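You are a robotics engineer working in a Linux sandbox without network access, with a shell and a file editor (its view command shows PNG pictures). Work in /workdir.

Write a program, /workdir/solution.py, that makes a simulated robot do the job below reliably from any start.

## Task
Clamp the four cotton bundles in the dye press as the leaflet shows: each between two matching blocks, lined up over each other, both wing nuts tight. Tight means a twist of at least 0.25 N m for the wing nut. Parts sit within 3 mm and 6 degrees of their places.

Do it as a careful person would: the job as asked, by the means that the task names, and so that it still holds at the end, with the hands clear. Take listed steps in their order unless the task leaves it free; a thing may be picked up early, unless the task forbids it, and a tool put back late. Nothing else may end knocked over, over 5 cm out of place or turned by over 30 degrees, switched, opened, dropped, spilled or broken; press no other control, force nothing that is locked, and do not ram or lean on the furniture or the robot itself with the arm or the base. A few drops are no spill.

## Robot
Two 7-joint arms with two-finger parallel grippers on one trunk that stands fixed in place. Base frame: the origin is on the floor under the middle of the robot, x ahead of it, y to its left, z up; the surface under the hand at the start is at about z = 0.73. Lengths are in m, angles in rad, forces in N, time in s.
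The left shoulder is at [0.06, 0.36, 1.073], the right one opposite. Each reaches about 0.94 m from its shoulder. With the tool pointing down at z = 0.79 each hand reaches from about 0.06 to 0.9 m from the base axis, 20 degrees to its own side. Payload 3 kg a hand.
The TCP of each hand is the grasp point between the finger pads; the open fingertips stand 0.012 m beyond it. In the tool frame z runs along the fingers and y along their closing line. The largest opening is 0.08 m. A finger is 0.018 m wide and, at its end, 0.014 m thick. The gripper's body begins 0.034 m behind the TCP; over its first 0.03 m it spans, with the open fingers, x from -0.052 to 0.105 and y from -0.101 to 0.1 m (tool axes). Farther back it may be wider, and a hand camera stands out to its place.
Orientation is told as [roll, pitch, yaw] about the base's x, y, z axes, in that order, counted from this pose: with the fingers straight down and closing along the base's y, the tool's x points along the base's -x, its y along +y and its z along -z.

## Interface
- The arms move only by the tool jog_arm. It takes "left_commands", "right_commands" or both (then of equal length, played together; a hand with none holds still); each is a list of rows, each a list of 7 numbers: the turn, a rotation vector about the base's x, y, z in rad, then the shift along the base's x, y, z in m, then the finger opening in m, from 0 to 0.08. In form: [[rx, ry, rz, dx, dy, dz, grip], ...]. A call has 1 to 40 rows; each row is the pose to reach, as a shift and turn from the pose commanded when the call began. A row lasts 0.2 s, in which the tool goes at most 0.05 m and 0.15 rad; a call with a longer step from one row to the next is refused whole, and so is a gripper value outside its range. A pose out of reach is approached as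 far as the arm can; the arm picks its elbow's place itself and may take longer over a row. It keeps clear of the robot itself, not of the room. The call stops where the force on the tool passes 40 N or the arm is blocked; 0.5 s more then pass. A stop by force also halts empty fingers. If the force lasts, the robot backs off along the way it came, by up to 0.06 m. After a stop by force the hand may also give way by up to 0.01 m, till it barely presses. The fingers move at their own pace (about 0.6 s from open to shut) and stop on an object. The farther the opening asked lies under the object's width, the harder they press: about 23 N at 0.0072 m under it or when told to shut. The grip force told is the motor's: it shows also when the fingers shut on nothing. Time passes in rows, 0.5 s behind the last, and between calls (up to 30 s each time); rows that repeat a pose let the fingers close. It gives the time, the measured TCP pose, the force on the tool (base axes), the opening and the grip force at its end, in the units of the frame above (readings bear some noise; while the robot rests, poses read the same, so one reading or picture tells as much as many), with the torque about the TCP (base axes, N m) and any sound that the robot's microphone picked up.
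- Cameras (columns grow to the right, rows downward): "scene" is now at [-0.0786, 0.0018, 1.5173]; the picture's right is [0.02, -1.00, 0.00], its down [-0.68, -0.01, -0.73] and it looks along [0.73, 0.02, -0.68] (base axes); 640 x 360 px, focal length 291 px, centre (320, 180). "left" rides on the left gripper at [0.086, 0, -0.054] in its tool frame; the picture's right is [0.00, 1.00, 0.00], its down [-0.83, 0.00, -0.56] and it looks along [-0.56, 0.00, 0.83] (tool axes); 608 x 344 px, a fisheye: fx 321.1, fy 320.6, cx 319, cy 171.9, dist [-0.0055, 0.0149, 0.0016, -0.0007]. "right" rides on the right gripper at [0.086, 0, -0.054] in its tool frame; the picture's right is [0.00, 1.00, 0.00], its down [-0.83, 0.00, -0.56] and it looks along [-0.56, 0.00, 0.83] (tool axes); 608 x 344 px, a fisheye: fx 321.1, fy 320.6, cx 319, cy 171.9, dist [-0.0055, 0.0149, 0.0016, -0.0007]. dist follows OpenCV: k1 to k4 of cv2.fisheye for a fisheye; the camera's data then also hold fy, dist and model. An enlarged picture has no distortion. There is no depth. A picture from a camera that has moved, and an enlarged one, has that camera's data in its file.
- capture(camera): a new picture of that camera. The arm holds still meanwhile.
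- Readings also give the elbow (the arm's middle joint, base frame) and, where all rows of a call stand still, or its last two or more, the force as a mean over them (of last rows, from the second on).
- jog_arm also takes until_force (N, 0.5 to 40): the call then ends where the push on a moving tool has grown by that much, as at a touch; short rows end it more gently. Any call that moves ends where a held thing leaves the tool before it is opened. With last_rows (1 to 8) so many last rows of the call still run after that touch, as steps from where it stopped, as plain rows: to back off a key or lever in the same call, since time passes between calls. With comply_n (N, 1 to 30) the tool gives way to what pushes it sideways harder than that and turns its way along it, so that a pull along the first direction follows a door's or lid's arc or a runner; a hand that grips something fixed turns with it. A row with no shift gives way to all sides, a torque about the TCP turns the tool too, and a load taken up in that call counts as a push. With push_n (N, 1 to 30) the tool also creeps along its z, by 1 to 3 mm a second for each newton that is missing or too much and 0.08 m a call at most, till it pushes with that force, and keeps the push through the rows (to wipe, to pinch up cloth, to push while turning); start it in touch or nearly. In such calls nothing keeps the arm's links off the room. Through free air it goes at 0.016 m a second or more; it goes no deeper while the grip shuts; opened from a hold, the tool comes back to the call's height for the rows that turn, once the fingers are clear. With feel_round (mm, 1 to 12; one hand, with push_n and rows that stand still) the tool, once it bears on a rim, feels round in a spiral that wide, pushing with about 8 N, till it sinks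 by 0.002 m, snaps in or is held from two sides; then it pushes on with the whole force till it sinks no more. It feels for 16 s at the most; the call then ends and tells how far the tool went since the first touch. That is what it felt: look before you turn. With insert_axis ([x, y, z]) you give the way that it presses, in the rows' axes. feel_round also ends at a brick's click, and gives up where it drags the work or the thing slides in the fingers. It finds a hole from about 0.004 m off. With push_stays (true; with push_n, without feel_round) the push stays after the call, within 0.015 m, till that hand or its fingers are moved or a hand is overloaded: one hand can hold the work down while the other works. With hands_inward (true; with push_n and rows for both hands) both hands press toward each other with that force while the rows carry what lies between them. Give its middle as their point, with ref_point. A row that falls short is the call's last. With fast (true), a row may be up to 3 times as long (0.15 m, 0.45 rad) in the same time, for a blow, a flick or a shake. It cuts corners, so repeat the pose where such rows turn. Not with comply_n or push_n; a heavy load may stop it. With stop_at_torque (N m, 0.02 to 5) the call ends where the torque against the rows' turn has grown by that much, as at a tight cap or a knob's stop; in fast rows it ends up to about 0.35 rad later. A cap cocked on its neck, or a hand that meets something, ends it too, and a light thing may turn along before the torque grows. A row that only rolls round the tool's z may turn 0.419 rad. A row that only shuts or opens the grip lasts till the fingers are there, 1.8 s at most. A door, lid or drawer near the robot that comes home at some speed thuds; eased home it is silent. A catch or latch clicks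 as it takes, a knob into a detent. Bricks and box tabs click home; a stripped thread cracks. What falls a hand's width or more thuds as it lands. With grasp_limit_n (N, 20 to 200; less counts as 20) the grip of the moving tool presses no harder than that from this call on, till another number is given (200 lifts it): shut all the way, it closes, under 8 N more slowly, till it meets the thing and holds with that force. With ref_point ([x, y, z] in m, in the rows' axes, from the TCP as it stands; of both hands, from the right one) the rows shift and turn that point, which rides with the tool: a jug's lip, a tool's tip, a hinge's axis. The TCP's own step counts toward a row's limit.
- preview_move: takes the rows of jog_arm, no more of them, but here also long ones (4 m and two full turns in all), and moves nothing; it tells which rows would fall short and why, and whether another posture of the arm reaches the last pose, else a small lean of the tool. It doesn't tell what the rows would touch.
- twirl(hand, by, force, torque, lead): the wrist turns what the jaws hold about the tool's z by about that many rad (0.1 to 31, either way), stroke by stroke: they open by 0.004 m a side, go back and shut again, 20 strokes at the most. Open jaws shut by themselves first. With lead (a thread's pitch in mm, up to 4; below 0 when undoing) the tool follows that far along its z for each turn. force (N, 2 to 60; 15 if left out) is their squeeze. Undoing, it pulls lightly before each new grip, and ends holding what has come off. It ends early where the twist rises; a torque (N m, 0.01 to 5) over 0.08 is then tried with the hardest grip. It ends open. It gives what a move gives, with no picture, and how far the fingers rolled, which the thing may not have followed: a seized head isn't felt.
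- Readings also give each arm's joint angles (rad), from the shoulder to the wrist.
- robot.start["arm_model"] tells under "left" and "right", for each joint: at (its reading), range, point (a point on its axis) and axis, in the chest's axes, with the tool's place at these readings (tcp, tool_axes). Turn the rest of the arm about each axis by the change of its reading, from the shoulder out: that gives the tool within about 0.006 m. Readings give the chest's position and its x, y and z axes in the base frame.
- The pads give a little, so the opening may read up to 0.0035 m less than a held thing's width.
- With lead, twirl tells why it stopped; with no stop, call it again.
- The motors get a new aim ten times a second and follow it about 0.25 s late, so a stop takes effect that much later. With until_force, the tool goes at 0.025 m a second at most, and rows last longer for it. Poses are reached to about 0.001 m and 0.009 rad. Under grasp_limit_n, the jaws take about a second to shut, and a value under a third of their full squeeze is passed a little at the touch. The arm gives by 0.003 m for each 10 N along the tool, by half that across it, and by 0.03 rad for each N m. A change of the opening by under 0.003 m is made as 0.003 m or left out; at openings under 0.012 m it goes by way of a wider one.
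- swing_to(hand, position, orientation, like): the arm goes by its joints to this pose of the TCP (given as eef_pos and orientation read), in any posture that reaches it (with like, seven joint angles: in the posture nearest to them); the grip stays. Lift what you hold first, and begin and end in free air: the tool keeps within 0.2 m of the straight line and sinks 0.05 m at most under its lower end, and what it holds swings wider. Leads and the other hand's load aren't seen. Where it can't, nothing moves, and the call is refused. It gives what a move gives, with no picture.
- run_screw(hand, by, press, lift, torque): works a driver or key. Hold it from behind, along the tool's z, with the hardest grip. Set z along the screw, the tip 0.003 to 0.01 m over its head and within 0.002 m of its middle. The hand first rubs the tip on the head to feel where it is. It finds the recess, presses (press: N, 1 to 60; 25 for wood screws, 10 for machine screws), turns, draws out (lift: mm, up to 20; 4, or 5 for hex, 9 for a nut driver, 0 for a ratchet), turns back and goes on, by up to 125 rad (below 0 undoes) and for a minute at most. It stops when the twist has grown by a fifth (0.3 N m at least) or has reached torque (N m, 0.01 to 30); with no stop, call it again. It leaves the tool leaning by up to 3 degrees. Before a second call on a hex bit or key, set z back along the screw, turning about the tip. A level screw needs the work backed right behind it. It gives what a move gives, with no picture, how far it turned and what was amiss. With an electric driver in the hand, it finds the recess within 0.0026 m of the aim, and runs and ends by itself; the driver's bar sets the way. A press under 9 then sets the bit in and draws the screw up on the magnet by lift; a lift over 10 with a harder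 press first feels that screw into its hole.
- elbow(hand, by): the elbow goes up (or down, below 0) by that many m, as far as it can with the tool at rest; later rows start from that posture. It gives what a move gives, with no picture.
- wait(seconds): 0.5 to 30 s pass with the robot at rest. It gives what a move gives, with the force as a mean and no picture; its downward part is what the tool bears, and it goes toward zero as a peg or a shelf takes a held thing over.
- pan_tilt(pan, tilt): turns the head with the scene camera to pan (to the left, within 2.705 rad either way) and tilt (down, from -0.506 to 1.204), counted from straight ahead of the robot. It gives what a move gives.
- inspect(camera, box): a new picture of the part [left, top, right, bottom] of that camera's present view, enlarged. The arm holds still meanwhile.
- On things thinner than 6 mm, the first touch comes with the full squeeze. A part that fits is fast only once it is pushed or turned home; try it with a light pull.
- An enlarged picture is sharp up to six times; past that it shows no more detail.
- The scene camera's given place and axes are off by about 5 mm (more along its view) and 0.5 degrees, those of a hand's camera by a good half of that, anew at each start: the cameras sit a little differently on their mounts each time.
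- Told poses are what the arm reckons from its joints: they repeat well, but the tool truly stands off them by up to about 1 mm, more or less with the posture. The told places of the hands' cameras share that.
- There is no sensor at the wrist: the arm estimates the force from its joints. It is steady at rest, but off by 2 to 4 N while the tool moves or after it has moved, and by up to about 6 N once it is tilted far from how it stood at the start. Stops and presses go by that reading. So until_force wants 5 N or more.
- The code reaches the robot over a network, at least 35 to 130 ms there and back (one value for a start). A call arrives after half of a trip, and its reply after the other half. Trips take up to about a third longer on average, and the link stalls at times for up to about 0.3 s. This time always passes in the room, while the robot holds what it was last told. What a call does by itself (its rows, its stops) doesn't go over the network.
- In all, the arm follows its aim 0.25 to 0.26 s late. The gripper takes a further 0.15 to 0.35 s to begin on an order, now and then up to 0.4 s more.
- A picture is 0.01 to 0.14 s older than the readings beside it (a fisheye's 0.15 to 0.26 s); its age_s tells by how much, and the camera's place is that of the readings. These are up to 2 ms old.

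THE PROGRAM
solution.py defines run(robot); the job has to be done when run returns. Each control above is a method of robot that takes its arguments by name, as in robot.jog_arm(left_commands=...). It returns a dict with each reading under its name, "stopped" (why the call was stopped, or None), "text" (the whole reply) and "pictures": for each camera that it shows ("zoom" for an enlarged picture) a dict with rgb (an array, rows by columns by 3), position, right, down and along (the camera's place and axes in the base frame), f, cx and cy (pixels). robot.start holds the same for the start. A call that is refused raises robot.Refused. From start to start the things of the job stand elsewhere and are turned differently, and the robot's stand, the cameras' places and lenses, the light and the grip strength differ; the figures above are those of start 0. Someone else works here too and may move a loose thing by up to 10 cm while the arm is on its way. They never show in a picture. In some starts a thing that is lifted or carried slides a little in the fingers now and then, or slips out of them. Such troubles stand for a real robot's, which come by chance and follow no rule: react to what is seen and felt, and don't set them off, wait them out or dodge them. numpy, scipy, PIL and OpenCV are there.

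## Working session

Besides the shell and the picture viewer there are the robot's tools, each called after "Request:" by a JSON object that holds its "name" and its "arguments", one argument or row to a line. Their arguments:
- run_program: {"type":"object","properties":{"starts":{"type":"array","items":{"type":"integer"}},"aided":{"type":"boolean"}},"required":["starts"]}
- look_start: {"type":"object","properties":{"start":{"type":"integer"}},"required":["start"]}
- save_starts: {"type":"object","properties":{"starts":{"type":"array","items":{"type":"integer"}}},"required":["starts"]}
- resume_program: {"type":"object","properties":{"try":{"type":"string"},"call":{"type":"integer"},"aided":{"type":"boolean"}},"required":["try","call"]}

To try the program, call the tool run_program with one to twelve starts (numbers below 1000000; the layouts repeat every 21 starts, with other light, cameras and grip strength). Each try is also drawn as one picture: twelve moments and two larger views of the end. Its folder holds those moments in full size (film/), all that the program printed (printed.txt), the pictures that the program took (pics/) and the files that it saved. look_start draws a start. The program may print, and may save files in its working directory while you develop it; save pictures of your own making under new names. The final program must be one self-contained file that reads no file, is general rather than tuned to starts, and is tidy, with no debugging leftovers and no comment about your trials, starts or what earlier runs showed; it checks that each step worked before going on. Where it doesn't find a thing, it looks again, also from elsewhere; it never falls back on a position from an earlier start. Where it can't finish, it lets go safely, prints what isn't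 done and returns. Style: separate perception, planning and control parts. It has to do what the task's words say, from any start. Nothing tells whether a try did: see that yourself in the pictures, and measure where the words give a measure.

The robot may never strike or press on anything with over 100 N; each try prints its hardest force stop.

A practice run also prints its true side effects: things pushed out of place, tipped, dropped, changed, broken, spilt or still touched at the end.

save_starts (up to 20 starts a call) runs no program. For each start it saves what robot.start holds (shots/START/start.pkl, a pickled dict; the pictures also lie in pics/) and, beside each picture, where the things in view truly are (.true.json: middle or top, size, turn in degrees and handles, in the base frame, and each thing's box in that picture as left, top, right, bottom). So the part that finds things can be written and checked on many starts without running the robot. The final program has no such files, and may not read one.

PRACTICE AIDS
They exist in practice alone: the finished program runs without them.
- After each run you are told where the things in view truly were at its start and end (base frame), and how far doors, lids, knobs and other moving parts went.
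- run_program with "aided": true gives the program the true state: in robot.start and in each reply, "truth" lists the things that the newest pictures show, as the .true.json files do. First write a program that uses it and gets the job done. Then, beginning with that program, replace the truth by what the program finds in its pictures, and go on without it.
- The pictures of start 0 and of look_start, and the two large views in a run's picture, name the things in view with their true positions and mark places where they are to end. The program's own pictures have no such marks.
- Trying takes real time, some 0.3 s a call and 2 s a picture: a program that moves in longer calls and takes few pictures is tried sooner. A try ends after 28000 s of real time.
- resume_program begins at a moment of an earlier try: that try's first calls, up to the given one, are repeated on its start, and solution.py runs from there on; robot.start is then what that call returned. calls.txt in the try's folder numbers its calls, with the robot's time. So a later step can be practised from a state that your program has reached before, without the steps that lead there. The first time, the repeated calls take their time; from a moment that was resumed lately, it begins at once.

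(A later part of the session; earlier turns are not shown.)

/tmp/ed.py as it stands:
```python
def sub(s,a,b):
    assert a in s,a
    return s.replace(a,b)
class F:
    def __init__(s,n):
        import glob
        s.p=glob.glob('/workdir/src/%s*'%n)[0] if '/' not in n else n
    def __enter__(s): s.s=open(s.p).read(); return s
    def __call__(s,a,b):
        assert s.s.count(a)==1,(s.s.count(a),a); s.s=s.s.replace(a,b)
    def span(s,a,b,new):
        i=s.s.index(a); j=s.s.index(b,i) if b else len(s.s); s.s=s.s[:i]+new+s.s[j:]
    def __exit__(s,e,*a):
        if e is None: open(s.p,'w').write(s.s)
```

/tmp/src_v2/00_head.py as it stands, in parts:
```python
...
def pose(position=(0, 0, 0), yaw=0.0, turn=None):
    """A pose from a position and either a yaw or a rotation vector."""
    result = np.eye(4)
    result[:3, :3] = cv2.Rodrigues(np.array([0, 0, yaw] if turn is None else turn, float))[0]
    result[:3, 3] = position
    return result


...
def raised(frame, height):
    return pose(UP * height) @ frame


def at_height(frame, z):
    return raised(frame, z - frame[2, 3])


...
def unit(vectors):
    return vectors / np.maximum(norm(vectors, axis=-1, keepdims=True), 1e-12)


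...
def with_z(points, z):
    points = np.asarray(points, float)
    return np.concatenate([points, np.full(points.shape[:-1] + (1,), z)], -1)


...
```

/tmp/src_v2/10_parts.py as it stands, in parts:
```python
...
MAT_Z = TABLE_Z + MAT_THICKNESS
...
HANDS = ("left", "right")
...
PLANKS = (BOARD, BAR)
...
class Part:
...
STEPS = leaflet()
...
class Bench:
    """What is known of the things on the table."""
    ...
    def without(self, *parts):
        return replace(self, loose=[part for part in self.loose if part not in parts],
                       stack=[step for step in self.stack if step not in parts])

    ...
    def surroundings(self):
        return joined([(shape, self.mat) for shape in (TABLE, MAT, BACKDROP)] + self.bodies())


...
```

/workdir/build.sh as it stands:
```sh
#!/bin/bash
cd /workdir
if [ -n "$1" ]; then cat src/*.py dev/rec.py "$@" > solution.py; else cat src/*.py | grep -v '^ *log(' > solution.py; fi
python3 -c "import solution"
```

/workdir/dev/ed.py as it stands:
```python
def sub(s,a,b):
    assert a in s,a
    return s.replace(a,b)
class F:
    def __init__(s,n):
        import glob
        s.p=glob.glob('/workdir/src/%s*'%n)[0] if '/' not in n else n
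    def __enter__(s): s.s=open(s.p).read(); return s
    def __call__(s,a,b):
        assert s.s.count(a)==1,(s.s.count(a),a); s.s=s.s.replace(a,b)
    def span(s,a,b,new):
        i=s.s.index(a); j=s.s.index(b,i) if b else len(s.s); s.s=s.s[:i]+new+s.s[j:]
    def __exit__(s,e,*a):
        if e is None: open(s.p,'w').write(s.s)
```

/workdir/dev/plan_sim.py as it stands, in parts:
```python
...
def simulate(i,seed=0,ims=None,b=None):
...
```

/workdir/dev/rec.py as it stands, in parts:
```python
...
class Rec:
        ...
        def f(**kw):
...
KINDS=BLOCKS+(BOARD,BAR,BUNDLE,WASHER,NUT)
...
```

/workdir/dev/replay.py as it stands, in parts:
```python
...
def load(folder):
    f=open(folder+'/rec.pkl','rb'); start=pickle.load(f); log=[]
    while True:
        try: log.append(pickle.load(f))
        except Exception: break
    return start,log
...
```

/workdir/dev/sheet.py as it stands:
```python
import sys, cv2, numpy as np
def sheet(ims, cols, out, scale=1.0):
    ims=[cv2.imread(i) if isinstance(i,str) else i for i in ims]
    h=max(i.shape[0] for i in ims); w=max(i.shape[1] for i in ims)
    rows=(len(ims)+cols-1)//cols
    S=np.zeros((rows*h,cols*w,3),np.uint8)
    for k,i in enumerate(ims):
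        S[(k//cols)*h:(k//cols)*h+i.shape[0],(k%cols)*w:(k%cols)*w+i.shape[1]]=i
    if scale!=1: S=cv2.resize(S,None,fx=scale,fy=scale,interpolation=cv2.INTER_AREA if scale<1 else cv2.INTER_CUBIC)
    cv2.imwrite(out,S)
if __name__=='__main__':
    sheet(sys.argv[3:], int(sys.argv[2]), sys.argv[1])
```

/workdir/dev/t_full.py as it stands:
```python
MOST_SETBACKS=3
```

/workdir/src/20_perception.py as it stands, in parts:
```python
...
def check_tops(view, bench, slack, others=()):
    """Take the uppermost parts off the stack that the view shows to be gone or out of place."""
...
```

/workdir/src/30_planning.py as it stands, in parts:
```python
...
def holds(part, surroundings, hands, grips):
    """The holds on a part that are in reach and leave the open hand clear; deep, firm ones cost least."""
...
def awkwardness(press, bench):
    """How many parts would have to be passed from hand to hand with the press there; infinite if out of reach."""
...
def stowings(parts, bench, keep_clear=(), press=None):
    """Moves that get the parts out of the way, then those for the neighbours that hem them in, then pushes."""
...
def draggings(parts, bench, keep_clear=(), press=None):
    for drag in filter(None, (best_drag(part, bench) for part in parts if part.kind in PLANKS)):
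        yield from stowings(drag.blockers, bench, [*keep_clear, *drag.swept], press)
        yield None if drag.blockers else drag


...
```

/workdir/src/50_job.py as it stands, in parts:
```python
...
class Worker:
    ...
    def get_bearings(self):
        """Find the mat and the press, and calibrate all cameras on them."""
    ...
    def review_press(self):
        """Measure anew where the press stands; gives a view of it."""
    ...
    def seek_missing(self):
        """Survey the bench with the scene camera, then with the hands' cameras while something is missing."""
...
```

```bash
cd /workdir && sed -n 330,560p src/20_perception.py
```

```text
        for corners in shape.corners:
            cv2.fillConvexPoly(image, cv2.convexHull(self.cells(apply(frame, corners))), 1)
        return image

    def bears_out(self, part):
        """Whether the map is filled where the part would show against the mat; against the table it may not be."""
        inside = (self.silhouette(part.body) > 0) & self.judged
        return not inside.any() or self.whole[inside].mean() > (0.15 if part.kind in (WASHER, NUT) else 0.7)

    def erase(self, body, margin=0.004):
        size = 2 * round(margin / self.CELL) + 1
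        self.mask[cv2.dilate(self.silhouette(body), np.ones((size, size), np.uint8)) > 0] = 0

    def blobs(self):
        """What is left on the map, thickest first; the caller erases what it makes out."""
        for _ in range(60):
            depth = cv2.distanceTransform(np.pad(self.mask, 1), cv2.DIST_L2, 5)[1:-1, 1:-1]
            peak = np.unravel_index(depth.argmax(), depth.shape)
            radius = float(depth[peak])
            if radius * self.CELL < 0.0025:
                return
            labels = cv2.connectedComponents((depth > 0.72 * radius).astype(np.uint8))[1]
            core = labels == labels[peak]
            points = apply(self.mat, with_z(np.argwhere(core) * self.CELL + self.LOW, 0))
            middle = points.mean(0)
            axis = np.linalg.svd((points - middle).T @ (points - middle))[0][:, 0]
            is_behind = apply(inv(self.mat), middle)[0] > MAT_SIZE[0] / 2 + 0.012
            yield Blob(middle, radius * self.CELL, np.ptp(points @ axis), np.arctan2(axis[1], axis[0]), is_behind)
            if self.mask[peak]:
                self.mask[cv2.distanceTransform((~core).astype(np.uint8), cv2.DIST_L2, 5) < radius] = 0


def likely_kinds(blob):
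    """Behind the mat only planks are sought: the leaflet there is full of small pictures of parts."""
    if blob.length > 0.13:
        return (BASE,) if blob.radius > 0.042 else PLANKS if blob.radius > 0.022 else ()
    if blob.is_behind:
        return ()
    sizes = (((BUNDLE,), 0.023, 0.05), (BLOCKS, 0.014, 0.034), ((WASHER,), 0.003, 0.02), ((NUT,), 0, 0.016))
    return [kind for kinds, least, most in sizes if least < blob.radius < most for kind in kinds]


def is_found(kind, fit):
    return fit.support > (0.6 if kind is BUNDLE else 0.68)


def is_evident(kind, fit):
    """Whether a fit is good enough for a part that could have been anywhere."""
    least = {BASE: 0.65, BUNDLE: 0.68, NUT: 0.72, WASHER: 0.8}.get(kind, 0.75)
    return fit.support > least and fit.shown > (70 if kind is NUT else 35)


def fit_blob(view, blob, kind, bench):
    """The best evident fit of that kind of part to a blob, or None; odd ways of lying have to fit better."""
    def discounted(fit, oddness):
        fit = replace(fit, met=fit.met - oddness * fit.shown)
        return [fit] if is_evident(kind, fit) else []

    fits, hiders = [], bench.bodies()[:1]
    spot = at_height(pose(view.along_rays(blob.middle, MAT_Z + kind.height / 2)), MAT_Z)
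    for rest in resting_poses(kind, spot[:3, 3], bench):
        rest[:2, 3] = view.along_rays(blob.middle, rest[2, 3] + kind.height / 2)[:2]
        for turns in attitudes(kind, blob.axis):
            fit = locate(view, kind.shape, [rest @ turn for turn in turns], 0.014, freedom(rest @ turns[0]), hiders)
            fits += discounted(fit, 0.08 * (tilt_of(rest) > 0 or rest[2, 3] > MAT_Z + 0.001))
        if any(fit.support > 0.9 for fit in fits):
            break
    if kind.lying is not None and all(fit.support < 0.82 for fit in fits):
        rough = search(view, kind.shape, [spot @ frame for frame in propped(kind)], 0.024)[:10]
        guesses = [moved(frame, (0, 0, 0, *turn)) for frame in rough for turn in grid(*[(-0.18, 0, 0.18)] * 3)]
        for start in search(view, kind.shape, guesses, 0.005)[:6]:
            fits += discounted(refine(view, kind.shape, start, 0.0015, UNSURE, hiders), 0.12)
    return max(fits, key=lambda fit: fit.evidence, default=None)


def find_stray(view, kind, bench):
    """A part of that kind that has fallen on the press, or None."""
    def is_new(fit):
        middle = Part(kind, fit.pose).middle
        known = [part.middle for part in [*bench.loose, *map(bench.placed, bench.tops)] if part.kind is kind]
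        return all(norm(view.along_rays(middle, other[2]) - other) > 0.01 for other in known)

    fits, bare = [], [step for step in bench.stack if step in bench.tops or step.kind in PLANKS]
    for ledge in [bench.base, *map(bench.placed, bare)]:
        far = ledge.kind.outline.max(0) // 0.03
        spots = with_z(0.03 * grid(*[np.arange(-count, count + 1) for count in far]), ledge.kind.height)
        for turns in attitudes(kind)[:2]:
            guesses = [ledge.pose @ pose(spot) @ turn for spot in spots for turn in turns]
            fits.append(locate(view, kind.shape, guesses, 0.018, ASKEW, [bench.press_body], tries=4))
    best = max(filter(is_new, fits), key=lambda fit: fit.evidence, default=Fit(bench.press, 100, 0))
    log("stray", best, best.pose)
    is_open = view.shows_share(kind.shape, best.pose, [bench.press_body], 0.65)
    return Part(kind, best.pose) if is_open and best.support > 0.8 else None


def find_again(view, part, hiders=(), span=0.012, spreads=None, yaws=(0,)):
    """The pose of a part that should be about where it was."""
    guesses = swivelled(part.pose, yaws)
    if part.kind is NUT:
        guesses = [unrolled(guess) @ pose(yaw=roll) for guess in guesses for roll in NUT_ROLLS]
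    for spread, share in product(spreads or (freedom(part.pose), UNSURE), (1, 1 / 3)):  # a narrower search is finer
        fit = locate(view, part.kind.shape, guesses, share * span, spread, hiders, tries=3)
        log("seen", fit, part.pose)
        if is_found(part.kind, fit):
            return fit.pose
    raise Trouble(f"the {part.kind.name} isn't where it was expected")


def follow_load(view, load):
    """Bring a load's pose up to date; gives whether it has shifted in the fingers."""
    shape, before = load.kind.shape, view.tool @ load.seeming
    fit = locate(view, shape, [before], 0.006, UNSURE, axes=view.tool[:3, 1:3].T)
    log("held", fit, before)
    if not is_found(load.kind, fit):
        raise Trouble(f"the {load.kind.name} has slipped in the fingers")
    shown, pixels, normals = view.outline(shape, before, ())
    points = apply(fit.pose, shape.points[shown])
    if np.std(((view.project(points) - pixels) * normals).sum(1)) * view.pixel_size(points) < 0.00045:
        return False
    load.pose, load.seeming = inv(view.tool) @ fit.pose @ inv(load.seeming) @ load.pose, inv(view.tool) @ fit.pose
    log("SLID")
    return True


def follow_press(view, bench, landmark=(BASE.shape, EYE), hiders=()):
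    """The pose of the press, which shouldn't have moved much, from a body that is given in its frame."""
    shape, place = landmark
    stacked = [bench.placed(step).body for step in bench.stack if step.kind.shape is not shape]
    hiders = [*hiders, *stacked, *bench.stray_bodies]
    fit = refine(view, shape, bench.press @ place, 0.002, STEADY, hiders)
    if fit.support < 0.75:
        pushed = locate(view, shape, [bench.press @ place], 0.004, PUSHED, hiders)
        fit = pushed if pushed.support > fit.support + 0.08 else fit
    log("press", fit, bench.press @ place)
    if fit.support < 0.45:  # the two edges of a side that is seen edge-on show as one
        raise Trouble("the press isn't where it was")
    return fit.pose @ inv(place)


def find_press(view, bench):
    """The pose of the press with all that is in it, where it may have been moved."""
    shape, before = bench.press_body
    for tiles, turns in ((0, 3), (2, 12), (2, 38)):
        shifts = with_z(0.05 * grid(*[np.arange(-tiles, tiles + 1)] * 2), 0)
        frames = swivelled(at_height(before, MAT_Z), np.arange(-turns, turns + 1) * 0.04)
        guesses = [pose(shift) @ frame for frame in frames for shift in shifts]
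        fit = locate(view, shape, guesses, 0.025, hiders=bench.stray_bodies, tries=3)
        log("whole press", fit, before)
        if fit.support > 0.6:
            return fit.pose
    raise Trouble("the press can't be made out")


def find_nut(view, seat, hiders=()):
    """The pose of the nut on the rod over that seat; None if there is none."""
    guesses = swivelled(raised(seat, 0.005), np.arange(24) * np.pi / 24)
    fit = locate(view, NUT.shape, guesses, 0.008, ON_THREAD, hiders, np.array([UP, 0.2 * view.pose[:3, 0]]), tries=4)
    log("nut", fit, seat)
    return fit.pose if is_found(NUT, fit) else None


def fit_top(view, part, hiders):
    """The fit of a part in the press where it was put, or else the best one round about."""
    shape = part.kind.shape
    guesses = swivelled(part.pose, [0] if shape.is_round else np.arange(-5, 6) * 0.1)
    fit = refine(view, shape, part.pose, 0.002, ASKEW, hiders)
    for span in (0.012, 0.03):
        if fit.support < 0.8:
            farther = locate(view, shape, guesses, span, ASKEW, hiders)
            fit = farther if farther.support > fit.support + 0.1 else fit
    return fit


def check_tops(view, bench, slack, others=()):
    """Take the uppermost parts off the stack that the view shows to be gone or out of place."""
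    for step in bench.tops:
        part, (rest, press) = bench.placed(step), bench.without(step).press_body
        hiders = [(rest, raised(press, -0.002)), *bench.stray_bodies, *others]  # lowered, not to hide the part's foot
        if step.kind is NUT or not view.shows_share(*part.body, hiders, 0.4):
            continue
        fit = fit_top(view, part, hiders)
        miss = inv(part.pose) @ fit.pose
        limit = slack + (0.005 if step.kind in ON_RODS else 0.0022)  # the rods leave no room for a small miss
        log("top", fit, part.pose)
        if fit.support < 0.5 or norm(miss[:3, 3]) > limit or norm(turn_of(miss)) > 0.07 + 20 * slack:
            bench.stack.remove(step)
            if is_found(step.kind, fit):
                bench.loose.append(Part(step.kind, levelled(fit.pose) if tilt_of(fit.pose) < 0.04 else fit.pose))


def shows_all_bundles(view, bench):
    """Whether the closed press shows cloth, which is less yellow than the board, at the side of each bundle."""
    def coolness(step):
        part = bench.placed(step)
        side = np.sign(apply(inv(part.pose), view.eye)[1]) * step.kind.outline[:, 1].max()
        points = grid(np.linspace(-0.02, 0.02, 9), [side], np.linspace(0.3, 0.7, 3) * step.kind.height)
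        return np.median(tints(sample(view.rgb, view.project(apply(part.pose, points))[None])) @ (-1, 1, 0))

    wood = next(coolness(step) for step in STEPS if step.kind is BOARD)
    log("cloth", np.array([100 * (coolness(step) - wood) for step in STEPS if step.kind is BUNDLE]))
    return all(coolness(step) > wood + 0.1 for step in STEPS if step.kind is BUNDLE)


class Sight(NamedTuple):
    """A body as a camera shows it that isn't calibrated yet."""
    camera: str
    view: View
    shape: Shape
    fit: Fit

    @property
    def place(self):
        """Its pose if it stands on the mat's level."""
        return pose(self.view.along_rays(self.fit.pose[:3, 3], MAT_Z), yaw_of(self.fit.pose))

    def turned(self, yaw):
        return self._replace(fit=refine(self.view, self.shape, self.fit.pose @ pose(yaw=yaw), 0.0015, UNCALIBRATED))


def at_depths(view, frames, depths):
    return [pose(depth * unit(frame[:3, 3] - view.eye)) @ frame for frame in frames for depth in depths]


def sight_of(camera, view, shape, guess):
    """Find a body that may seem a few percent nearer or farther than it is."""
    rough = locate(view, shape, swivelled(guess, np.arange(-2, 3) * 0.01), 0.04, UNCALIBRATED)
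    depths = np.arange(-4, 5) * 0.01 * norm(guess[:3, 3] - view.eye)
    guesses = at_depths(view, [levelled(rough.pose)], depths)
    return Sight(camera, view, shape, locate(view, shape, guesses, 0.015, UNCALIBRATED, tries=3))
```

```bash
cd /workdir && sed -n 255,354p src/10_parts.py; cat dev/drop_sim.py
```

```text
    snags: list = field(default_factory=list)  # tool poses that an arm failed to get to

    @property
    def to_do(self):
        return [step for step in STEPS if step not in self.stack]

    @property
    def missing(self):
        """How many parts of each kind are neither in the press nor known to lie about."""
        if self.press is None:
            return Counter([BASE])
        return Counter(step.kind for step in self.to_do) - Counter(part.kind for part in self.loose)

    @property
    def tops(self):
        """The steps that are done and that no later one covers."""
        def covers(upper, lower):
            way = (upper.pose - lower.pose)[:3, 3]
            return way[2] > 0 and abs(way[0]) < max(upper.kind.radius, lower.kind.radius)

        return [step for step in self.stack if not any(covers(other, step) for other in self.stack)]

    @property
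    def base(self):
        return Part(BASE, self.press)

    @property
    def press_body(self):
        return press_shape(tuple(self.stack)), self.press

    @property
    def stray_bodies(self):
        """The bodies of the loose parts that lie on the press."""
        return [part.body for part in self.loose if part.middle[2] > MAT_Z + BASE_TOP]

    def placed(self, step):
        return Part(step.kind, self.press @ step.pose)

    def add(self, part):
        if part.kind is BASE:
            self.press = part.pose
        elif all(norm(part.middle - other.middle) > 0.015 for other in self.loose + list(map(self.placed, self.stack))):
            self.loose.append(part)

    def shuns(self, tool):
        """Whether an arm has failed more than once to get to that pose or over it."""
        return sum(norm(at_height(tool, 0) - at_height(snag, 0)) < 0.05 for snag in self.snags) > 1

    def without(self, *parts):
        return replace(self, loose=[part for part in self.loose if part not in parts],
                       stack=[step for step in self.stack if step not in parts])

    def bodies(self):
        return [self.press_body] + [part.body for part in self.loose] if self.press is not None else []

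    def surroundings(self):
        return joined([(shape, self.mat) for shape in (TABLE, MAT, BACKDROP)] + self.bodies())


def finger_boxes(opening):
    """Limits along the tool's x, y and z of boxes that enclose the fingers."""
    sections = (((-0.009, 0.009), (0, 0.0148), (-0.006, FINGER_TIP)),
                ((-0.010, 0.010), (0.007, 0.021), (-0.016, -0.006)),
                ((-0.011, 0.011), (0.007, 0.027), (-0.036, -0.016)))
    return [(x, side * (opening / 2 + np.array(y)), z) for side in (-1, 1) for x, y, z in sections]


HAND_BOXES = (((-0.023, 0.023), (-0.102, 0.102), (-0.064, -0.034)),   # palm
              ((-0.033, 0.033), (-0.104, 0.104), (-0.105, -0.064)),   # gripper body
              ((-0.054, -0.023), (-0.040, 0.040), (-0.105, -0.034)),  # bracket
              ((0.068, 0.105), (-0.020, 0.020), (-0.100, -0.034)),    # camera
              ((0.020, 0.080), (-0.012, 0.012), (-0.110, -0.062)),    # camera arm
              ((-0.048, 0.090), (-0.050, 0.050), (-0.165, -0.105)),   # flange
              ((-0.060, 0.130), (-0.130, 0.130), (-0.270, -0.165)))   # wrist
HAND_POINTS = np.concatenate([grid(*(np.linspace(*limits, 7) for limits in box))
                              for box in [*finger_boxes(0), *HAND_BOXES]])


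def hand_shape(opening):
    """The parts of the hand that hide things from a camera."""
    shape = Shape(0.001)
    for limits in finger_boxes(opening) + list(HAND_BOXES[:3]):
        shape.box(*limits)
    return shape


def pad_shape(opening):
    """The edges of the finger pads that show in the hand's own camera."""
    shape = Shape(0.001)
    front = [[0.00875, 0.003, 0.0102], [0.00875, 0.0095, 0.0102], [0.00875, 0.0095, -0.00545],
             [0.00875, 0.003, -0.00545]]
    top = [[0.00875, 0.0081, -0.0058], [-0.0076, 0.0079, -0.006], [-0.0076, 0.003, -0.006]]
    for side in (-1, 1):
        for line in (front, top):
            corners = (np.array(line) + [0, opening / 2, 0]) * [1, side, 1]
            for start, end in zip(corners, corners[1:]):
                shape.edge(start, end, [unit(CAMERA_AT)] * 2)
    return shape


"""where near the press can a dropped part not be fetched?"""
import sys; sys.path.insert(0,'dev')
from plan_sim import *
from multiprocessing import Pool
def case(a):
    stage,seed=a; rng=np.random.default_rng(seed)
    press=pose((0.72,rng.uniform(-0.05,0.05),MAT_Z),-np.pi/2); mat=pose(press[:3,3]+[-0.035,0,0])
    b=Bench(mat,press,list(STEPS[:stage]),[]); k=STEPS[stage].kind
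    while True:
        p=Part(k,press@pose((rng.uniform(-.21,.21),rng.uniform(-.125,.125),0),rng.uniform(-3.14,3.14))@(NUT.lying if k is NUT and rng.random()<0.6 else EYE))
        if p.gap(b.base.footprint)>0.0005 and past_mat(mat,p.middle)<-0.02: break
    b.loose.append(p); p0=inv(press)@p.pose; o=''
    for n in range(6):
        a=next_action(b)
        if a is None:
            far=not holds(p,replace(b,loose=[],press=pose((-1,0,MAT_Z))).surroundings(),HANDS,k.grips)
            return stage,False,p0,o+('F' if far else '')
        if isinstance(a,Walk):
            for s in a.strides: b.press=s.poses(b.press)[-1]
            o+='W'
        elif isinstance(a,Sweep): a.part.pose=pose((a.path[-1]-a.path[0])[:3,3])@a.part.pose; o+='S'
        elif a.step: return stage,True,p0,o
        else: a.part.pose=settled(a.put.pose,b.mat); o+='m'
    return stage,False,p0,o
if __name__=='__main__':
    stages=eval(sys.argv[1]); N=int(sys.argv[2]); t=time.time()
    R=Pool(2).map(case,[(s,i+1000*s) for s in stages for i in range(N)],1); ims=[]
    for s in stages:
        r=[x for x in R if x[0]==s]; print(s,STEPS[s].kind.name,'stuck %d/%d'%(sum(not x[1] for x in r),len(r)),'far',sum('F' in x[3] for x in r),[('%d,%d'%tuple(x[2][:2,3]*1000),x[3]) for x in r if not x[1] and 'F' not in x[3]],'sweeps',sum('S' in x[3] for x in r),'walks',sum('W' in x[3] for x in r))
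        im=np.full((280,440,3),255,np.uint8); cv2.rectangle(im,(90,95),(350,185),(0,0,0)); cv2.putText(im,'%d %s'%(s,STEPS[s].kind.name),(120,145),0,0.6,(0,0,0))
        for _,ok,p,o in r: cv2.circle(im,(int(220+p[0,3]*1000),int(140-p[1,3]*1000)),4,((255,0,0) if 'W' in o else (0,200,255) if 'S' in o else (0,170,0)) if ok else (0,0,255),-1)
        ims.append(im)
    sheet(ims,3,'/tmp/s.png',0.7); print('%d s'%(time.time()-t))
```

```bash
cd /workdir && cat > /tmp/e1.py <<'EOF'
from ed import F
with F('30') as f:
    f('''    def frees(goal):
        nearer = replace(bench.without(part), press=pose(0.008 * unit(with_z((part.pose - goal)[:2, 3], 0))) @ goal)
        return awkwardness(goal, bench) < np.inf and holds(part, nearer.surroundings(), HANDS, part.kind.grips)
''','''    def can_hold(press):
        return holds(part, replace(bench.without(part), press=press).surroundings(), HANDS, part.kind.grips)

    def frees(goal):
        nearer = pose(0.008 * unit(with_z((part.pose - goal)[:2, 3], 0))) @ goal
        return (not bench.stack or awkwardness(goal, bench) < np.inf) and can_hold(nearer)
''')
    f('''    if frees(bench.press):
        return None
    margin''','''    if frees(bench.press) or not can_hold(raised(bench.press, -1)):
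        return None
    margin''')
    f('''def options(bench):''','''def retreats(parts, bench):
    """Walks of the press away from the small parts that it hems in, after the moves that make way for it."""
    for walk in filter(None, (best_retreat(part, bench) for part in parts if part.kind not in PLANKS)):
        yield from stowings(walk.blockers, bench, walk.swept, walk.goal)
        yield walk


def options(bench):''')
    f('''        yield from draggings(walk.blockers, bench, walk.swept, walk.goal)
        yield walk
    yield from stowings([part for part in cramped if part.kind is not step.kind], bench)
''','''        yield from draggings(walk.blockers, bench, walk.swept, walk.goal)
        yield from retreats(hemmed, bench)
        yield walk
    yield from stowings([part for part in cramped if part.kind is not step.kind], bench)
    yield from retreats([] if bench.stack else hemmed, bench)
''')
    f('''    if walk:
        yield from stowings(walk.blockers + cramped''','''    hemmed = [part for part in cramped if part not in strays]
    if walk:
        yield from stowings(walk.blockers + cramped''')
    f('''    for walk in filter(None, (best_retreat(part, bench) for part in parts if part in cramped and part not in strays)):
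        yield from stowings(walk.blockers, bench, walk.swept, walk.goal)
        yield walk


def next''','''    yield from retreats([part for part in parts if part in hemmed], bench)


def next''')
EOF
PYTHONPATH=dev python3 /tmp/e1.py && ./build.sh dev/t_full.py && ls runs | tail -30 && ls runs/075_start178 | head -30
```

```text
073_start139
073_start157
074_start148
074_start152
075_start147
075_start149
075_start150
075_start151
075_start153
075_start154
075_start155
075_start156
075_start158
075_start159
075_start160
075_start178
076_start14
076_start15
076_start16
076_start17
076_start18
076_start19
076_start20
077_start210
077_start212
077_start216
077_start219
077_start220
078_start220
079_start220
calls.txt
film
film.png
log.txt
pics
printed.txt
rec.pkl
solution.py
state_106.pkl
state_127.pkl
state_150.pkl
state_170.pkl
state_184.pkl
state_202.pkl
state_222.pkl
state_242.pkl
state_262.pkl
state_275.pkl
state_302.pkl
state_325.pkl
state_348.pkl
state_368.pkl
state_387.pkl
state_39.pkl
state_407.pkl
state_427.pkl
state_447.pkl
state_461.pkl
state_486.pkl
state_507.pkl
```

```bash
cd /workdir && cat > /tmp/e2.py <<'EOF'
from ed import F
with F('30') as f:
    f('''    """Walks of the press away from the small parts that it hems in, after the moves that make way for it."""
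    for walk in filter(None, (best_retreat(part, bench) for part in parts if part.kind not in PLANKS)):''',
'''    """Walks of the press away from the parts that it hems in, after the moves that make way for it."""
    for walk in filter(None, (best_retreat(part, bench) for part in parts)):''')
    f('''    hemmed = [part for part in cramped if part not in strays]
''','''    hemmed = [part for part in cramped if part not in strays and part.kind not in PLANKS and not bench.stack]
''')
    f('''retreats([] if bench.stack else hemmed, bench)''','''retreats(hemmed, bench)''')
    f('''retreats([part for part in parts if part in hemmed], bench)''','''retreats([part for part in parts if part in cramped and part not in strays], bench)''')
EOF
PYTHONPATH=dev python3 /tmp/e2.py && ./build.sh dev/t_full.py; ls runs/076_start14 runs/079_start220; cat dev/rec.py; for d in runs/075_* runs/072_start127 runs/072_start131; do echo $d $(ls $d | grep state_ | sed 's/state_//;s/.pkl//' | sort -n | head -1); done
```

```text
runs/076_start14:
calls.txt
film
film.png
pics
printed.txt
solution.py

runs/079_start220:
calls.txt
film
film.png
pics
printed.txt
solution.py


# ---- dev: recorder
import pickle, time, traceback, gzip
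FROM=None; STOP=lambda job:False; job=None
class Halt(BaseException): pass
class Rec:
    def __init__(s, robot):
        s.r=robot; s.start=robot.start; s.Refused=robot.Refused; s.n=0; s.f=open('rec.pkl','wb'); pickle.dump(dict(robot.start),s.f); s.truth=robot.start.get('truth')
    def __getattr__(s,name):
        def f(**kw):
            s.n+=1
            try: r=getattr(s.r,name)(**kw)
            except s.Refused as e:
                pickle.dump((name,kw,str(e)),s.f); raise
            o=dict(r)
            o['pictures']={c:{**p,'rgb':cv2.imencode('.png',p['rgb'],[cv2.IMWRITE_PNG_COMPRESSION,1])[1]} for c,p in r['pictures'].items()}
            pickle.dump((name,kw,o),s.f); s.f.flush()
            if r.get('truth'): s.truth=r['truth']
            x=[l for l in r.get('text','').split('\n') if 'sound' in l.lower() or 'heard' in l.lower()]
            if r.get('stopped') or x: log('stop',str(r.get('stopped'))[:160],*x)
            return r
        return f
def main(robot):
    global job
    job=restore(robot,FROM) if FROM else Fitter(robot)
    try: print('UNDONE',work(job)[:1],len(job.bench.stack))
    except Halt: print('halted at',len(job.bench.stack))
    else: job.clear_hands()
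LOGF=None
def run(robot):
    global LOGF
    LOGF=open('log.txt','w')
    try: main(Rec(robot))
    except Exception: print(traceback.format_exc()[-900:]); raise SystemExit(1)
    finally: print('cpu %d'%time.process_time())
def _f(v):
    if isinstance(v,(float,np.floating)): return '%.1f'%(v*1000) if abs(v)<0.05 else '%.2f'%v
    if isinstance(v,np.ndarray): return '['+' '.join('%.1f'%x for x in v.ravel())+']'
    P=lambda T:'(%.3f %.3f %.3f y%d t%d)'%(*T[:3,3],np.degrees(yaw_of(T)),np.degrees(tilt_of(T)))
    if isinstance(v,Transfer): return f"{'MOUNT %d'%STEPS.index(v.step) if v.step else 'MOVE'} {v.part.kind.name} {v.take.hand} g{v.part.kind.grips.index(v.take.grip)} {P(v.take.pose)}->{P(v.put.pose)}"
    if isinstance(v,(Drag,Sweep)): return f'{type(v).__name__.upper()} {v.part.kind.name} {v.hand} {P(v.path[0]@DOWN)}->{P(v.path[-1]@DOWN)}'
    if isinstance(v,Walk): return f'WALK {P(v.goal)} '+' '.join('%d:%.3f,%.2f,%.3f'%(s.end,s.first_pull,s.yaw,s.last_pull) for s in v.strides)
    return str(v)[:200]
def log(*a):
    if a[0]=='STATE':
        save(a[1])
        if STOP(a[1]): raise Halt()
        return
    if len(a)==3 and isinstance(a[1],Fit):
        f,e=a[1],a[2]; a=(a[0],'%.2f/%d'%(f.support,f.shown),(f.pose-e)[:3,3]*1000,np.degrees(turn_of(f.pose@inv(e))))
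    print('%d'%(job.link.robot.n if job else 0),' '.join(_f(v) for v in a),file=LOGF,flush=True)
def dump_state(job):
    b=job.bench; P=lambda ps:[(p.kind.name,p.pose) for p in ps]
    return dict(mat=b.mat,press=b.press,stack=[STEPS.index(s) for s in b.stack],loose=P(b.loose),offs=job.link.offsets,corr=job.eyes.corrections,mounts=job.eyes.mounts,
        lenses={c:{**l,'rgb':np.zeros(l['rgb'].shape,np.uint8)} for c,l in job.eyes.lenses.items()},
        arms={h:(a.aim,a.opening) for h,a in job.arms.items()})
KINDS=BLOCKS+(BOARD,BAR,BUNDLE,WASHER,NUT)
def save(job):
    pickle.dump(dump_state(job),gzip.open('state_%d.pkl'%job.link.robot.n,'wb'))
def restore(robot,path):
    d=pickle.load(gzip.open(path,'rb')); K={k.name:k for k in KINDS}; P=lambda ps:[Part(K[n],T) for n,T in ps]
    robot.start=dict(robot.start); robot.start['pictures']=d['lenses']
    job=Fitter(robot); job.bench=Bench(d['mat'],d['press'],[STEPS[i] for i in d['stack']],P(d['loose']))
    job.eyes.corrections,job.eyes.mounts,job.link.offsets=d['corr'],d['mounts'],d['offs']; job.eyes.are_calibrated=True
    for h,(aim,op) in d['arms'].items():
        a=job.arms[h]; a.aim,a.opening=aim,op
        if norm((a.aim-a.tool)[:3,3])>0.0015: a.aim=a.tool
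    return job

Arm.force=property(lambda s:np.array(s.link.readings[s.hand+"_contact_force"]))
runs/075_start147 34
runs/075_start149 34
runs/075_start150 35
runs/075_start151 34
runs/075_start153 34
runs/075_start154 34
runs/075_start155 39
runs/075_start156 34
runs/075_start158 38
runs/075_start159 35
runs/075_start160 36
runs/075_start178 39
runs/072_start127 35
runs/072_start131 40
```

```bash
cd /workdir && cat > dev/real_sim.py <<'EOF'
"""planner on the real initial benches of dev runs"""
import sys,glob,gzip,pickle,re; sys.path.insert(0,'dev')
from plan_sim import *
from multiprocessing import Pool
KK={k.name:k for k in KINDS}
def bench_of(folder):
    f=min(glob.glob(folder+'/state_*.pkl'),key=lambda p:int(re.findall(r'(\d+)\.pkl',p)[0]))
    d=pickle.load(gzip.open(f,'rb'))
    return Bench(d['mat'],d['press'],[STEPS[i] for i in d['stack']],[Part(KK[n],T) for n,T in d['loose']])
def one(folder):
    if folder=='220':
        b=bench_of('runs/075_start178'); tri=[p for p in b.loose if p.kind.name.startswith('tri')]
        print([p.middle for p in tri])
        for t in (0,1):
            b=bench_of('runs/075_start178'); tri=[p for p in b.loose if p.kind.name.startswith('tri')]
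            tri[t].pose=pose((0.804,0.064,MAT_Z),np.radians(-116))@pose((0,-0.0039,0)); simulate(220,b=b)
        return
    simulate(int(folder.split('start')[1])%21,b=bench_of(folder))
if __name__=='__main__':
    Pool(2).map(one,[f for a in sys.argv[1:] for f in (sorted(glob.glob(a)) or [a])],1)
EOF
time python3 dev/real_sim.py 220 'runs/075_*' runs/072_start127 runs/072_start131 2>&1 | cut -c1-420
```

```text
0 [0.794 0.055] 177 n 23 t 5/24 (l:was) (r:was) (r:win) (r:win) WALK(0.720,-0.015,-90) L L R R L L L L L R R L L R L R L R
[array([0.655, 0.167, 0.746]), array([0.745, 0.088, 0.746])]
220 [ 0.791 -0.106] 83 n 29 t 6/42 (l:rou) (l:tri) (r:win) (l:win) (l:win) WALK(0.816,-0.166,94) (r:cot) (l:tri*) WALK(0.710,-0.030,90) L L R R L L DRAG-mid39 L L L R R L L DRAG-cla122 R R L R R
2 [0.864 0.024] -89 n 32 t 8/49 (r:was) (r:win) (l:win*) (l:was) WALK(0.730,0.000,-90) L L R R L L (l:squ) (l:squ) (l:rou) DRAG-mid143 L L L R R L L (r:win) DRAG-cla144 R L R (r:win) L (l:win*) (l:win) R
220 [ 0.791 -0.106] 83 n 27 t 6/33 (l:rou) (r:win) (l:win) WALK(0.816,-0.166,94) (r:cot) (l:tri*) WALK(0.710,-0.030,90) L L R R L L DRAG-mid39 L L L R R L L DRAG-cla122 R R L R R
3 [ 0.776 -0.035] -90 n 24 t 6/24 (r:was) (r:was) (r:win) (r:win) WALK(0.710,-0.030,-90) L L R R (l:tri) L L L L L R R R L R L R L R
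4 [ 0.83  -0.041] -89 n 30 t 7/38 (l:was) (r:win) (r:win*) (l:rou) WALK(0.710,-0.030,-89) L L R R L L (l:squ) (l:rou) (l:rou) DRAG-mid89 L L L R R L L DRAG-cla79 R L (r:was) R R (r:win*) R
7 [ 0.778 -0.003] -88 n 24 t 4/17 (r:was) (l:tri) (r:win) (l:win*) WALK(0.730,0.000,-89) L L R R L L L L L R R L L R L R L (r:win*) R
8 [ 0.717 -0.037] -89 n 20 t 0/3 L L R R L L L R L R R L L R L R (r:win*) L (r:win*) R
9 [0.79  0.025] 173 n 23 t 6/20 (r:was) (r:win) (r:win*) WALK(0.710,-0.030,-90) L L R R L L L L L R R L L R L R L (r:win*) R
6 [ 0.872 -0.006] -90 n 33 t 7/59 (r:was) (l:was) (r:win) (l:win*) WALK(0.872,-0.026,-90) (l:tri*) WALK(0.710,-0.030,-89) L L R R L L (l:squ) (l:squ) (l:rou) DRAG-mid162 L L L R R L L (r:was) DRAG-cla152 R L R R (l:win*) (l:win) R
11 [0.731 0.016] -90 n 21 t 1/3 (l:win*) L L R R L L L L L R R L L R L R (l:win*) L (r:win*) R
12 [ 0.732 -0.064] -90 n 24 t 4/18 (l:tri) (r:win) (l:win*) (l:win) WALK(0.710,-0.030,-90) R L R R R L L L L R R L L R L R L (r:win*) R
13 [ 0.827 -0.013] -89 n 28 t 7/31 (l:was) (r:win) (r:win*) WALK(0.700,-0.045,-90) L L R R L L (l:squ) (l:rou) DRAG-mid79 L L L R R L L DRAG-cla90 R L (r:was) R R (r:win*) R
10 [ 0.791 -0.106] 83 n 26 t 6/18 (l:tri) (r:win) WALK(0.740,-0.030,90) R L R R (l:tri) R L DRAG-mid39 L R L R R (l:rou) R L DRAG-cla122 R R L R (r:win) L
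1 [0.721 0.054] -89 n 24 t 1/5 (r:was) (l:was) (l:win*) L L L R L L L L L (r:cot) L R L L R L L (r:win*) L (r:win*) L
5 [ 0.673 -0.042] -89 n 21 t 0/3 (r:win*) R L R R R L L L L R R L L R L R (r:win*) R (l:win*) R
real	3m16.366s
user	6m20.923s
sys	0m3.810s
```

```bash
cd /workdir && grep -E "ACTION|TROUBLE" runs/075_start153/log.txt | head -14 | cut -c1-170; cat > /tmp/t1.py <<'EOF'
import sys; sys.path.insert(0,'dev')
from real_sim import *
ims=[]
b=bench_of('runs/075_start153'); 
import solution as S
orig=S.retreats
def r(parts,bench):
    print('retreats',[(p.kind.name,p.middle) for p in parts]); return orig(parts,bench)
S.retreats=r
simulate(6,ims=ims,b=b)
b=bench_of('runs/075_start178'); tri=[p for p in b.loose if p.kind.name.startswith('tri')]
tri[1].pose=pose((0.804,0.064,MAT_Z),np.radians(-116))@pose((0,-0.0039,0)); simulate(220,ims=ims,b=b)
sheet(ims,3,'/tmp/s.png')
EOF
python3 /tmp/t1.py 2>&1 | grep -v 'retreats \[\]' | cut -c1-300
```

```text
34 ACTION MOVE washer right g0 (0.781 -0.061 0.739 y0 t0)->(0.744 -0.420 0.739 y0 t0)
44 TROUBLE stopped in row 5 (right hand): the held thing left the tool; the commanded pose is now the measured one 
55 ACTION MOVE round block left g0 (0.743 0.167 0.739 y59 t0)->(0.742 0.484 0.730 y59 t0)
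73 ACTION MOVE washer right g3 (0.788 0.092 0.739 y-150 t0)->(0.721 -0.267 0.739 y-150 t0)
94 ACTION MOVE wing nut right g1 (0.731 -0.120 0.739 y90 t0)->(0.730 -0.427 0.739 y90 t0)
112 ACTION MOVE wing nut left g12 (0.707 -0.004 0.747 y19 t90)->(0.704 0.159 0.747 y149 t90)
132 ACTION MOVE cotton bundle right g0 (0.692 -0.194 0.739 y84 t0)->(0.713 -0.523 0.730 y90 t0)
152 ACTION MOVE washer left g3 (0.772 -0.135 0.739 y150 t0)->(0.773 0.185 0.739 y-120 t0)
173 ACTION MOVE wing nut left g11 (0.704 0.160 0.747 y148 t89)->(0.684 0.190 0.747 y180 t90)
191 ACTION MOVE washer left g0 (0.773 0.186 0.739 y-120 t0)->(0.734 0.549 0.730 y-120 t0)
209 ACTION WALK (0.720 0.015 0.739 y-90 t0) 1:0.029,-2.20,0.000 -1:0.000,-1.57,0.000
242 ACTION MOUNT 0 triangle block left g3 (0.743 0.245 0.739 y-90 t0)->(0.725 0.057 0.760 y-87 t0)
263 ACTION MOVE triangle block left g7 (0.833 0.166 0.739 y119 t0)->(0.752 0.238 0.739 y149 t0)
281 ACTION MOUNT 1 hexagon block left g1 (0.744 0.323 0.739 y-94 t0)->(0.729 -0.027 0.760 y-87 t0)
retreats [('triangle block', array([0.833, 0.166, 0.746]))]
6 [ 0.872 -0.006] -90 n 33 t 7/58 (r:was) (l:was) (r:win) (l:win*) WALK(0.872,-0.026,-90) (l:tri*) WALK(0.710,-0.030,-89) L L R R L L (l:squ) (l:squ) (l:rou) DRAG-mid162 L L L R R L L (r:was) DRAG-cla152 R L R R (l:win*) (l:win) R
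retreats [('triangle block', array([0.8  , 0.066, 0.746]))]
220 [ 0.791 -0.106] 83 n 27 t 6/32 (l:rou) (r:win) (l:win) WALK(0.816,-0.166,94) (r:cot) (l:tri*) WALK(0.710,-0.030,90) L L R R L L DRAG-mid39 L L L R R L L DRAG-cla122 R R L R R
```

View /tmp/s.png

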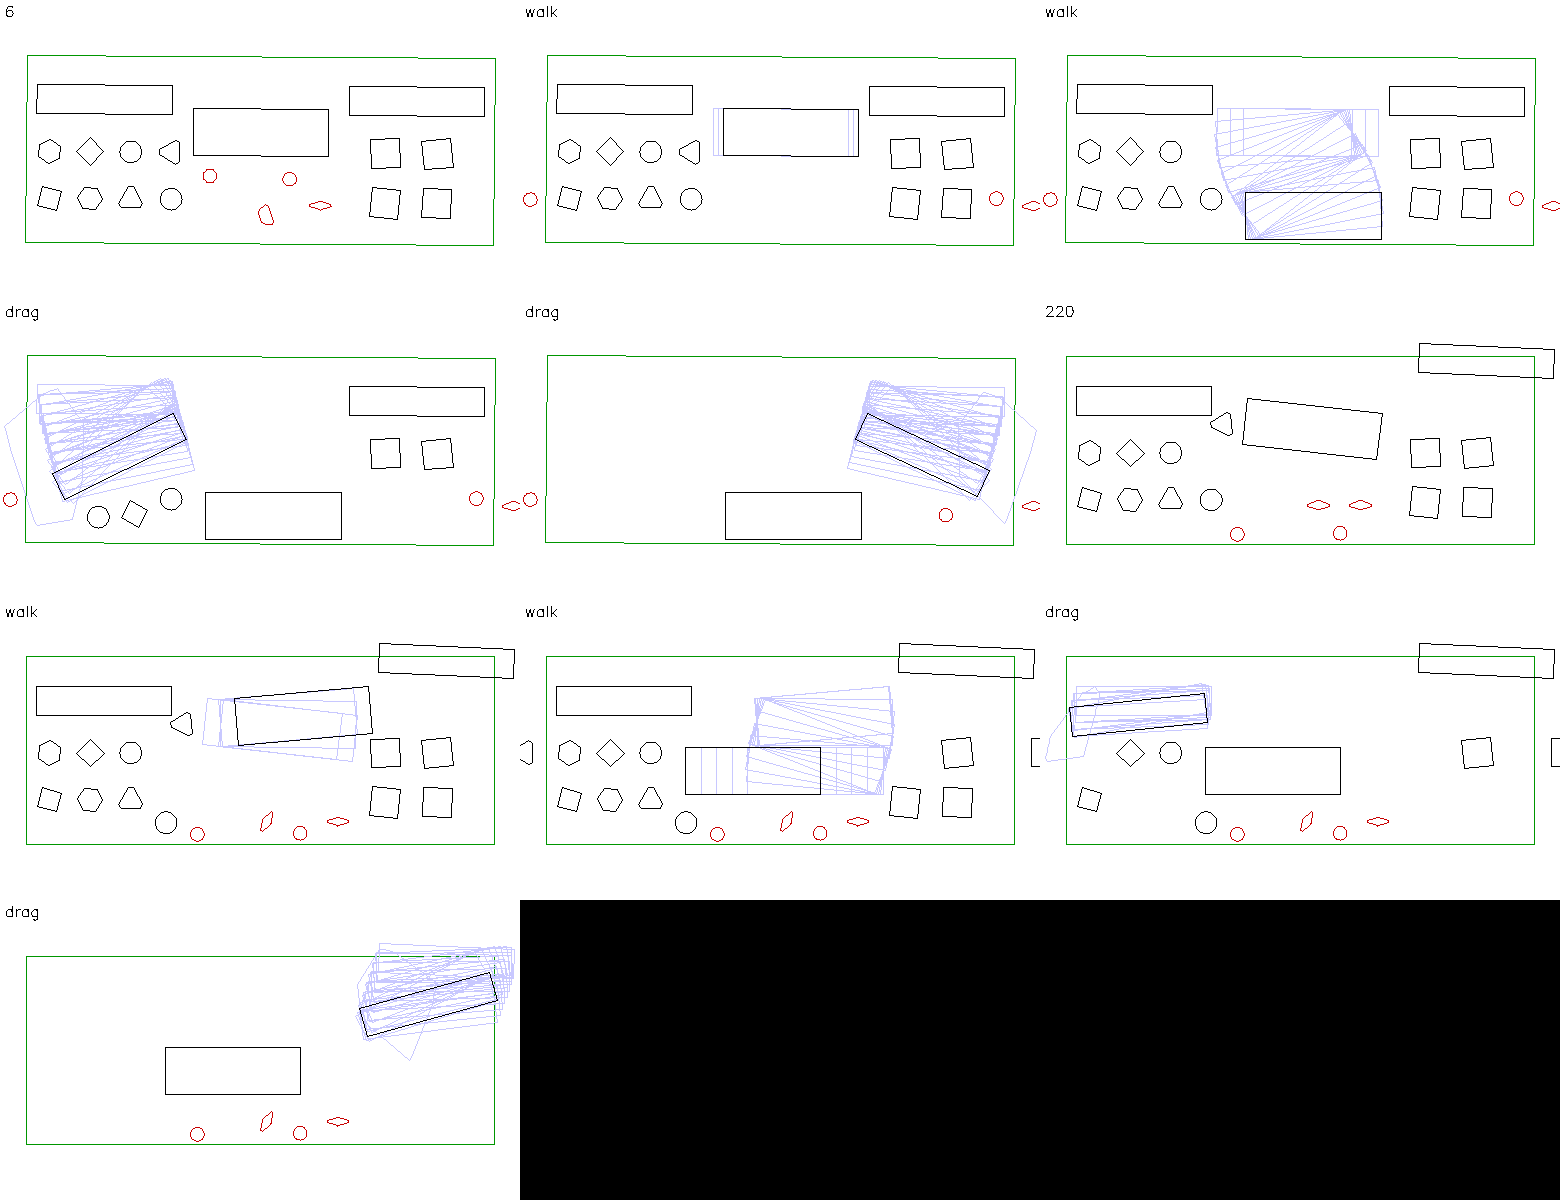

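```bash
cd /workdir && cat > /tmp/e3.py <<'EOF'
from ed import F
with F('30') as f:
    f('''    def can_hold(press):
        return holds(part, replace(bench.without(part), press=press).surroundings(), HANDS, part.kind.grips)

''','')
    f('''and can_hold(nearer)''','''and able_hands(part, bench, nearer)''')
    f('''not can_hold(raised(bench.press, -1)):''','''not able_hands(part, bench, at_height(bench.press, 0)):''')
    f('''def firm_grips(part):''','''def able_hands(part, bench, press):
    """The hands that can hold a part in some way with the press at that pose."""
    surroundings = replace(bench.without(part), press=press).surroundings()
    return {hold.hand for hold in holds(part, surroundings, HANDS, part.kind.grips)}


def firm_grips(part):''')
    f('''    hands = {hold.hand for hold in holds(part, bench.without(part).surroundings(), HANDS, kind.grips)}
''','''    hands = able_hands(part, bench, bench.press)
''')
    f('''    hemmed = [part for part in cramped if part not in strays and part.kind not in PLANKS and not bench.stack]
''','''    hemmed = [part for part in cramped  # the press is best moved while it is empty
              if not (bench.stack or part in strays or part.kind in PLANKS or able_hands(part, bench, later.press))]
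''')
    f('''    if frees(bench.press) or not able_hands(part, bench, at_height(bench.press, 0)):
        return None
''','''    out_of_the_way = at_height(bench.press, 0)
    if frees(bench.press) or not able_hands(part, bench, out_of_the_way):
        return None
''')
with F('50') as f:
    f('''        view = self.review_press() if self.eyes.are_calibrated else self.get_bearings()
        self.seek_missing()  # first, as a part that has fallen on the press hides others
        missing = self.bench.missing
        check_tops(view, self.bench, 0.0005)
        if self.bench.missing != missing:
            self.seek_missing()
''','''        if not self.eyes.are_calibrated:
            self.get_bearings()
            self.seek_missing()
            return
        view = self.review_press()
        self.seek_missing()  # first, as a part that has fallen on the press hides others
        missing = self.bench.missing
        check_tops(view, self.bench, 0.0005)
        if self.bench.missing != missing:
            self.seek_missing()
''')
EOF
PYTHONPATH=dev python3 /tmp/e3.py && ./build.sh dev/t_full.py && time python3 dev/real_sim.py 220 runs/075_start153 runs/075_start149 2>&1 | cut -c1-420; grep -n "" runs/077_start220/calls.txt | sed -n 36,52p | cut -c1-160
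```

```text
[array([0.655, 0.167, 0.746]), array([0.745, 0.088, 0.746])]
220 [ 0.791 -0.106] 83 n 29 t 7/43 (l:rou) (l:tri) (r:win) (l:win) (l:win) WALK(0.816,-0.166,94) (r:cot) (l:tri*) WALK(0.710,-0.030,90) L L R R L L DRAG-mid39 L L L R R L L DRAG-cla122 R R L R R
6 [ 0.872 -0.006] -90 n 32 t 7/49 (r:was) (l:was) (r:win) (l:win*) WALK(0.710,-0.030,-89) L (l:tri*) L R R L L (l:squ) (l:squ) (l:rou) DRAG-mid162 L L L R R L L (r:was) DRAG-cla152 R L R R (l:win*) (l:win) R
220 [ 0.791 -0.106] 83 n 27 t 6/34 (l:rou) (r:win) (l:win) WALK(0.816,-0.166,94) (r:cot) (l:tri*) WALK(0.710,-0.030,90) L L R R L L DRAG-mid39 L L L R R L L DRAG-cla122 R R L R R
2 [0.864 0.024] -89 n 32 t 8/50 (r:was) (r:win) (l:win*) (l:was) WALK(0.730,0.000,-90) L L R R L L (l:squ) (l:squ) (l:rou) DRAG-mid143 L L L R R L L (r:win) DRAG-cla144 R L R (r:win) L (l:win*) (l:win) R
36:36 45.1 s inspect
37:37 70.1 s jog_arm
38:38 71.3 s wait
39:39 71.4 s inspect
40:40 75.8 s jog_arm
41:41 76.6 s swing_to
42:42 80.6 s jog_arm
43:43 81.7 s wait
44:44 81.8 s inspect
45:45 82.0 s inspect
46:46 85.8 s jog_arm
47:47 86.6 s swing_to
48:48 86.7 s inspect
49:49 86.9 s inspect
50:50 98.5 s jog_arm
51:51 99.6 s wait
52:52 99.7 s inspect
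real	1m39.873s
user	2m52.768s
sys	0m2.193s
```

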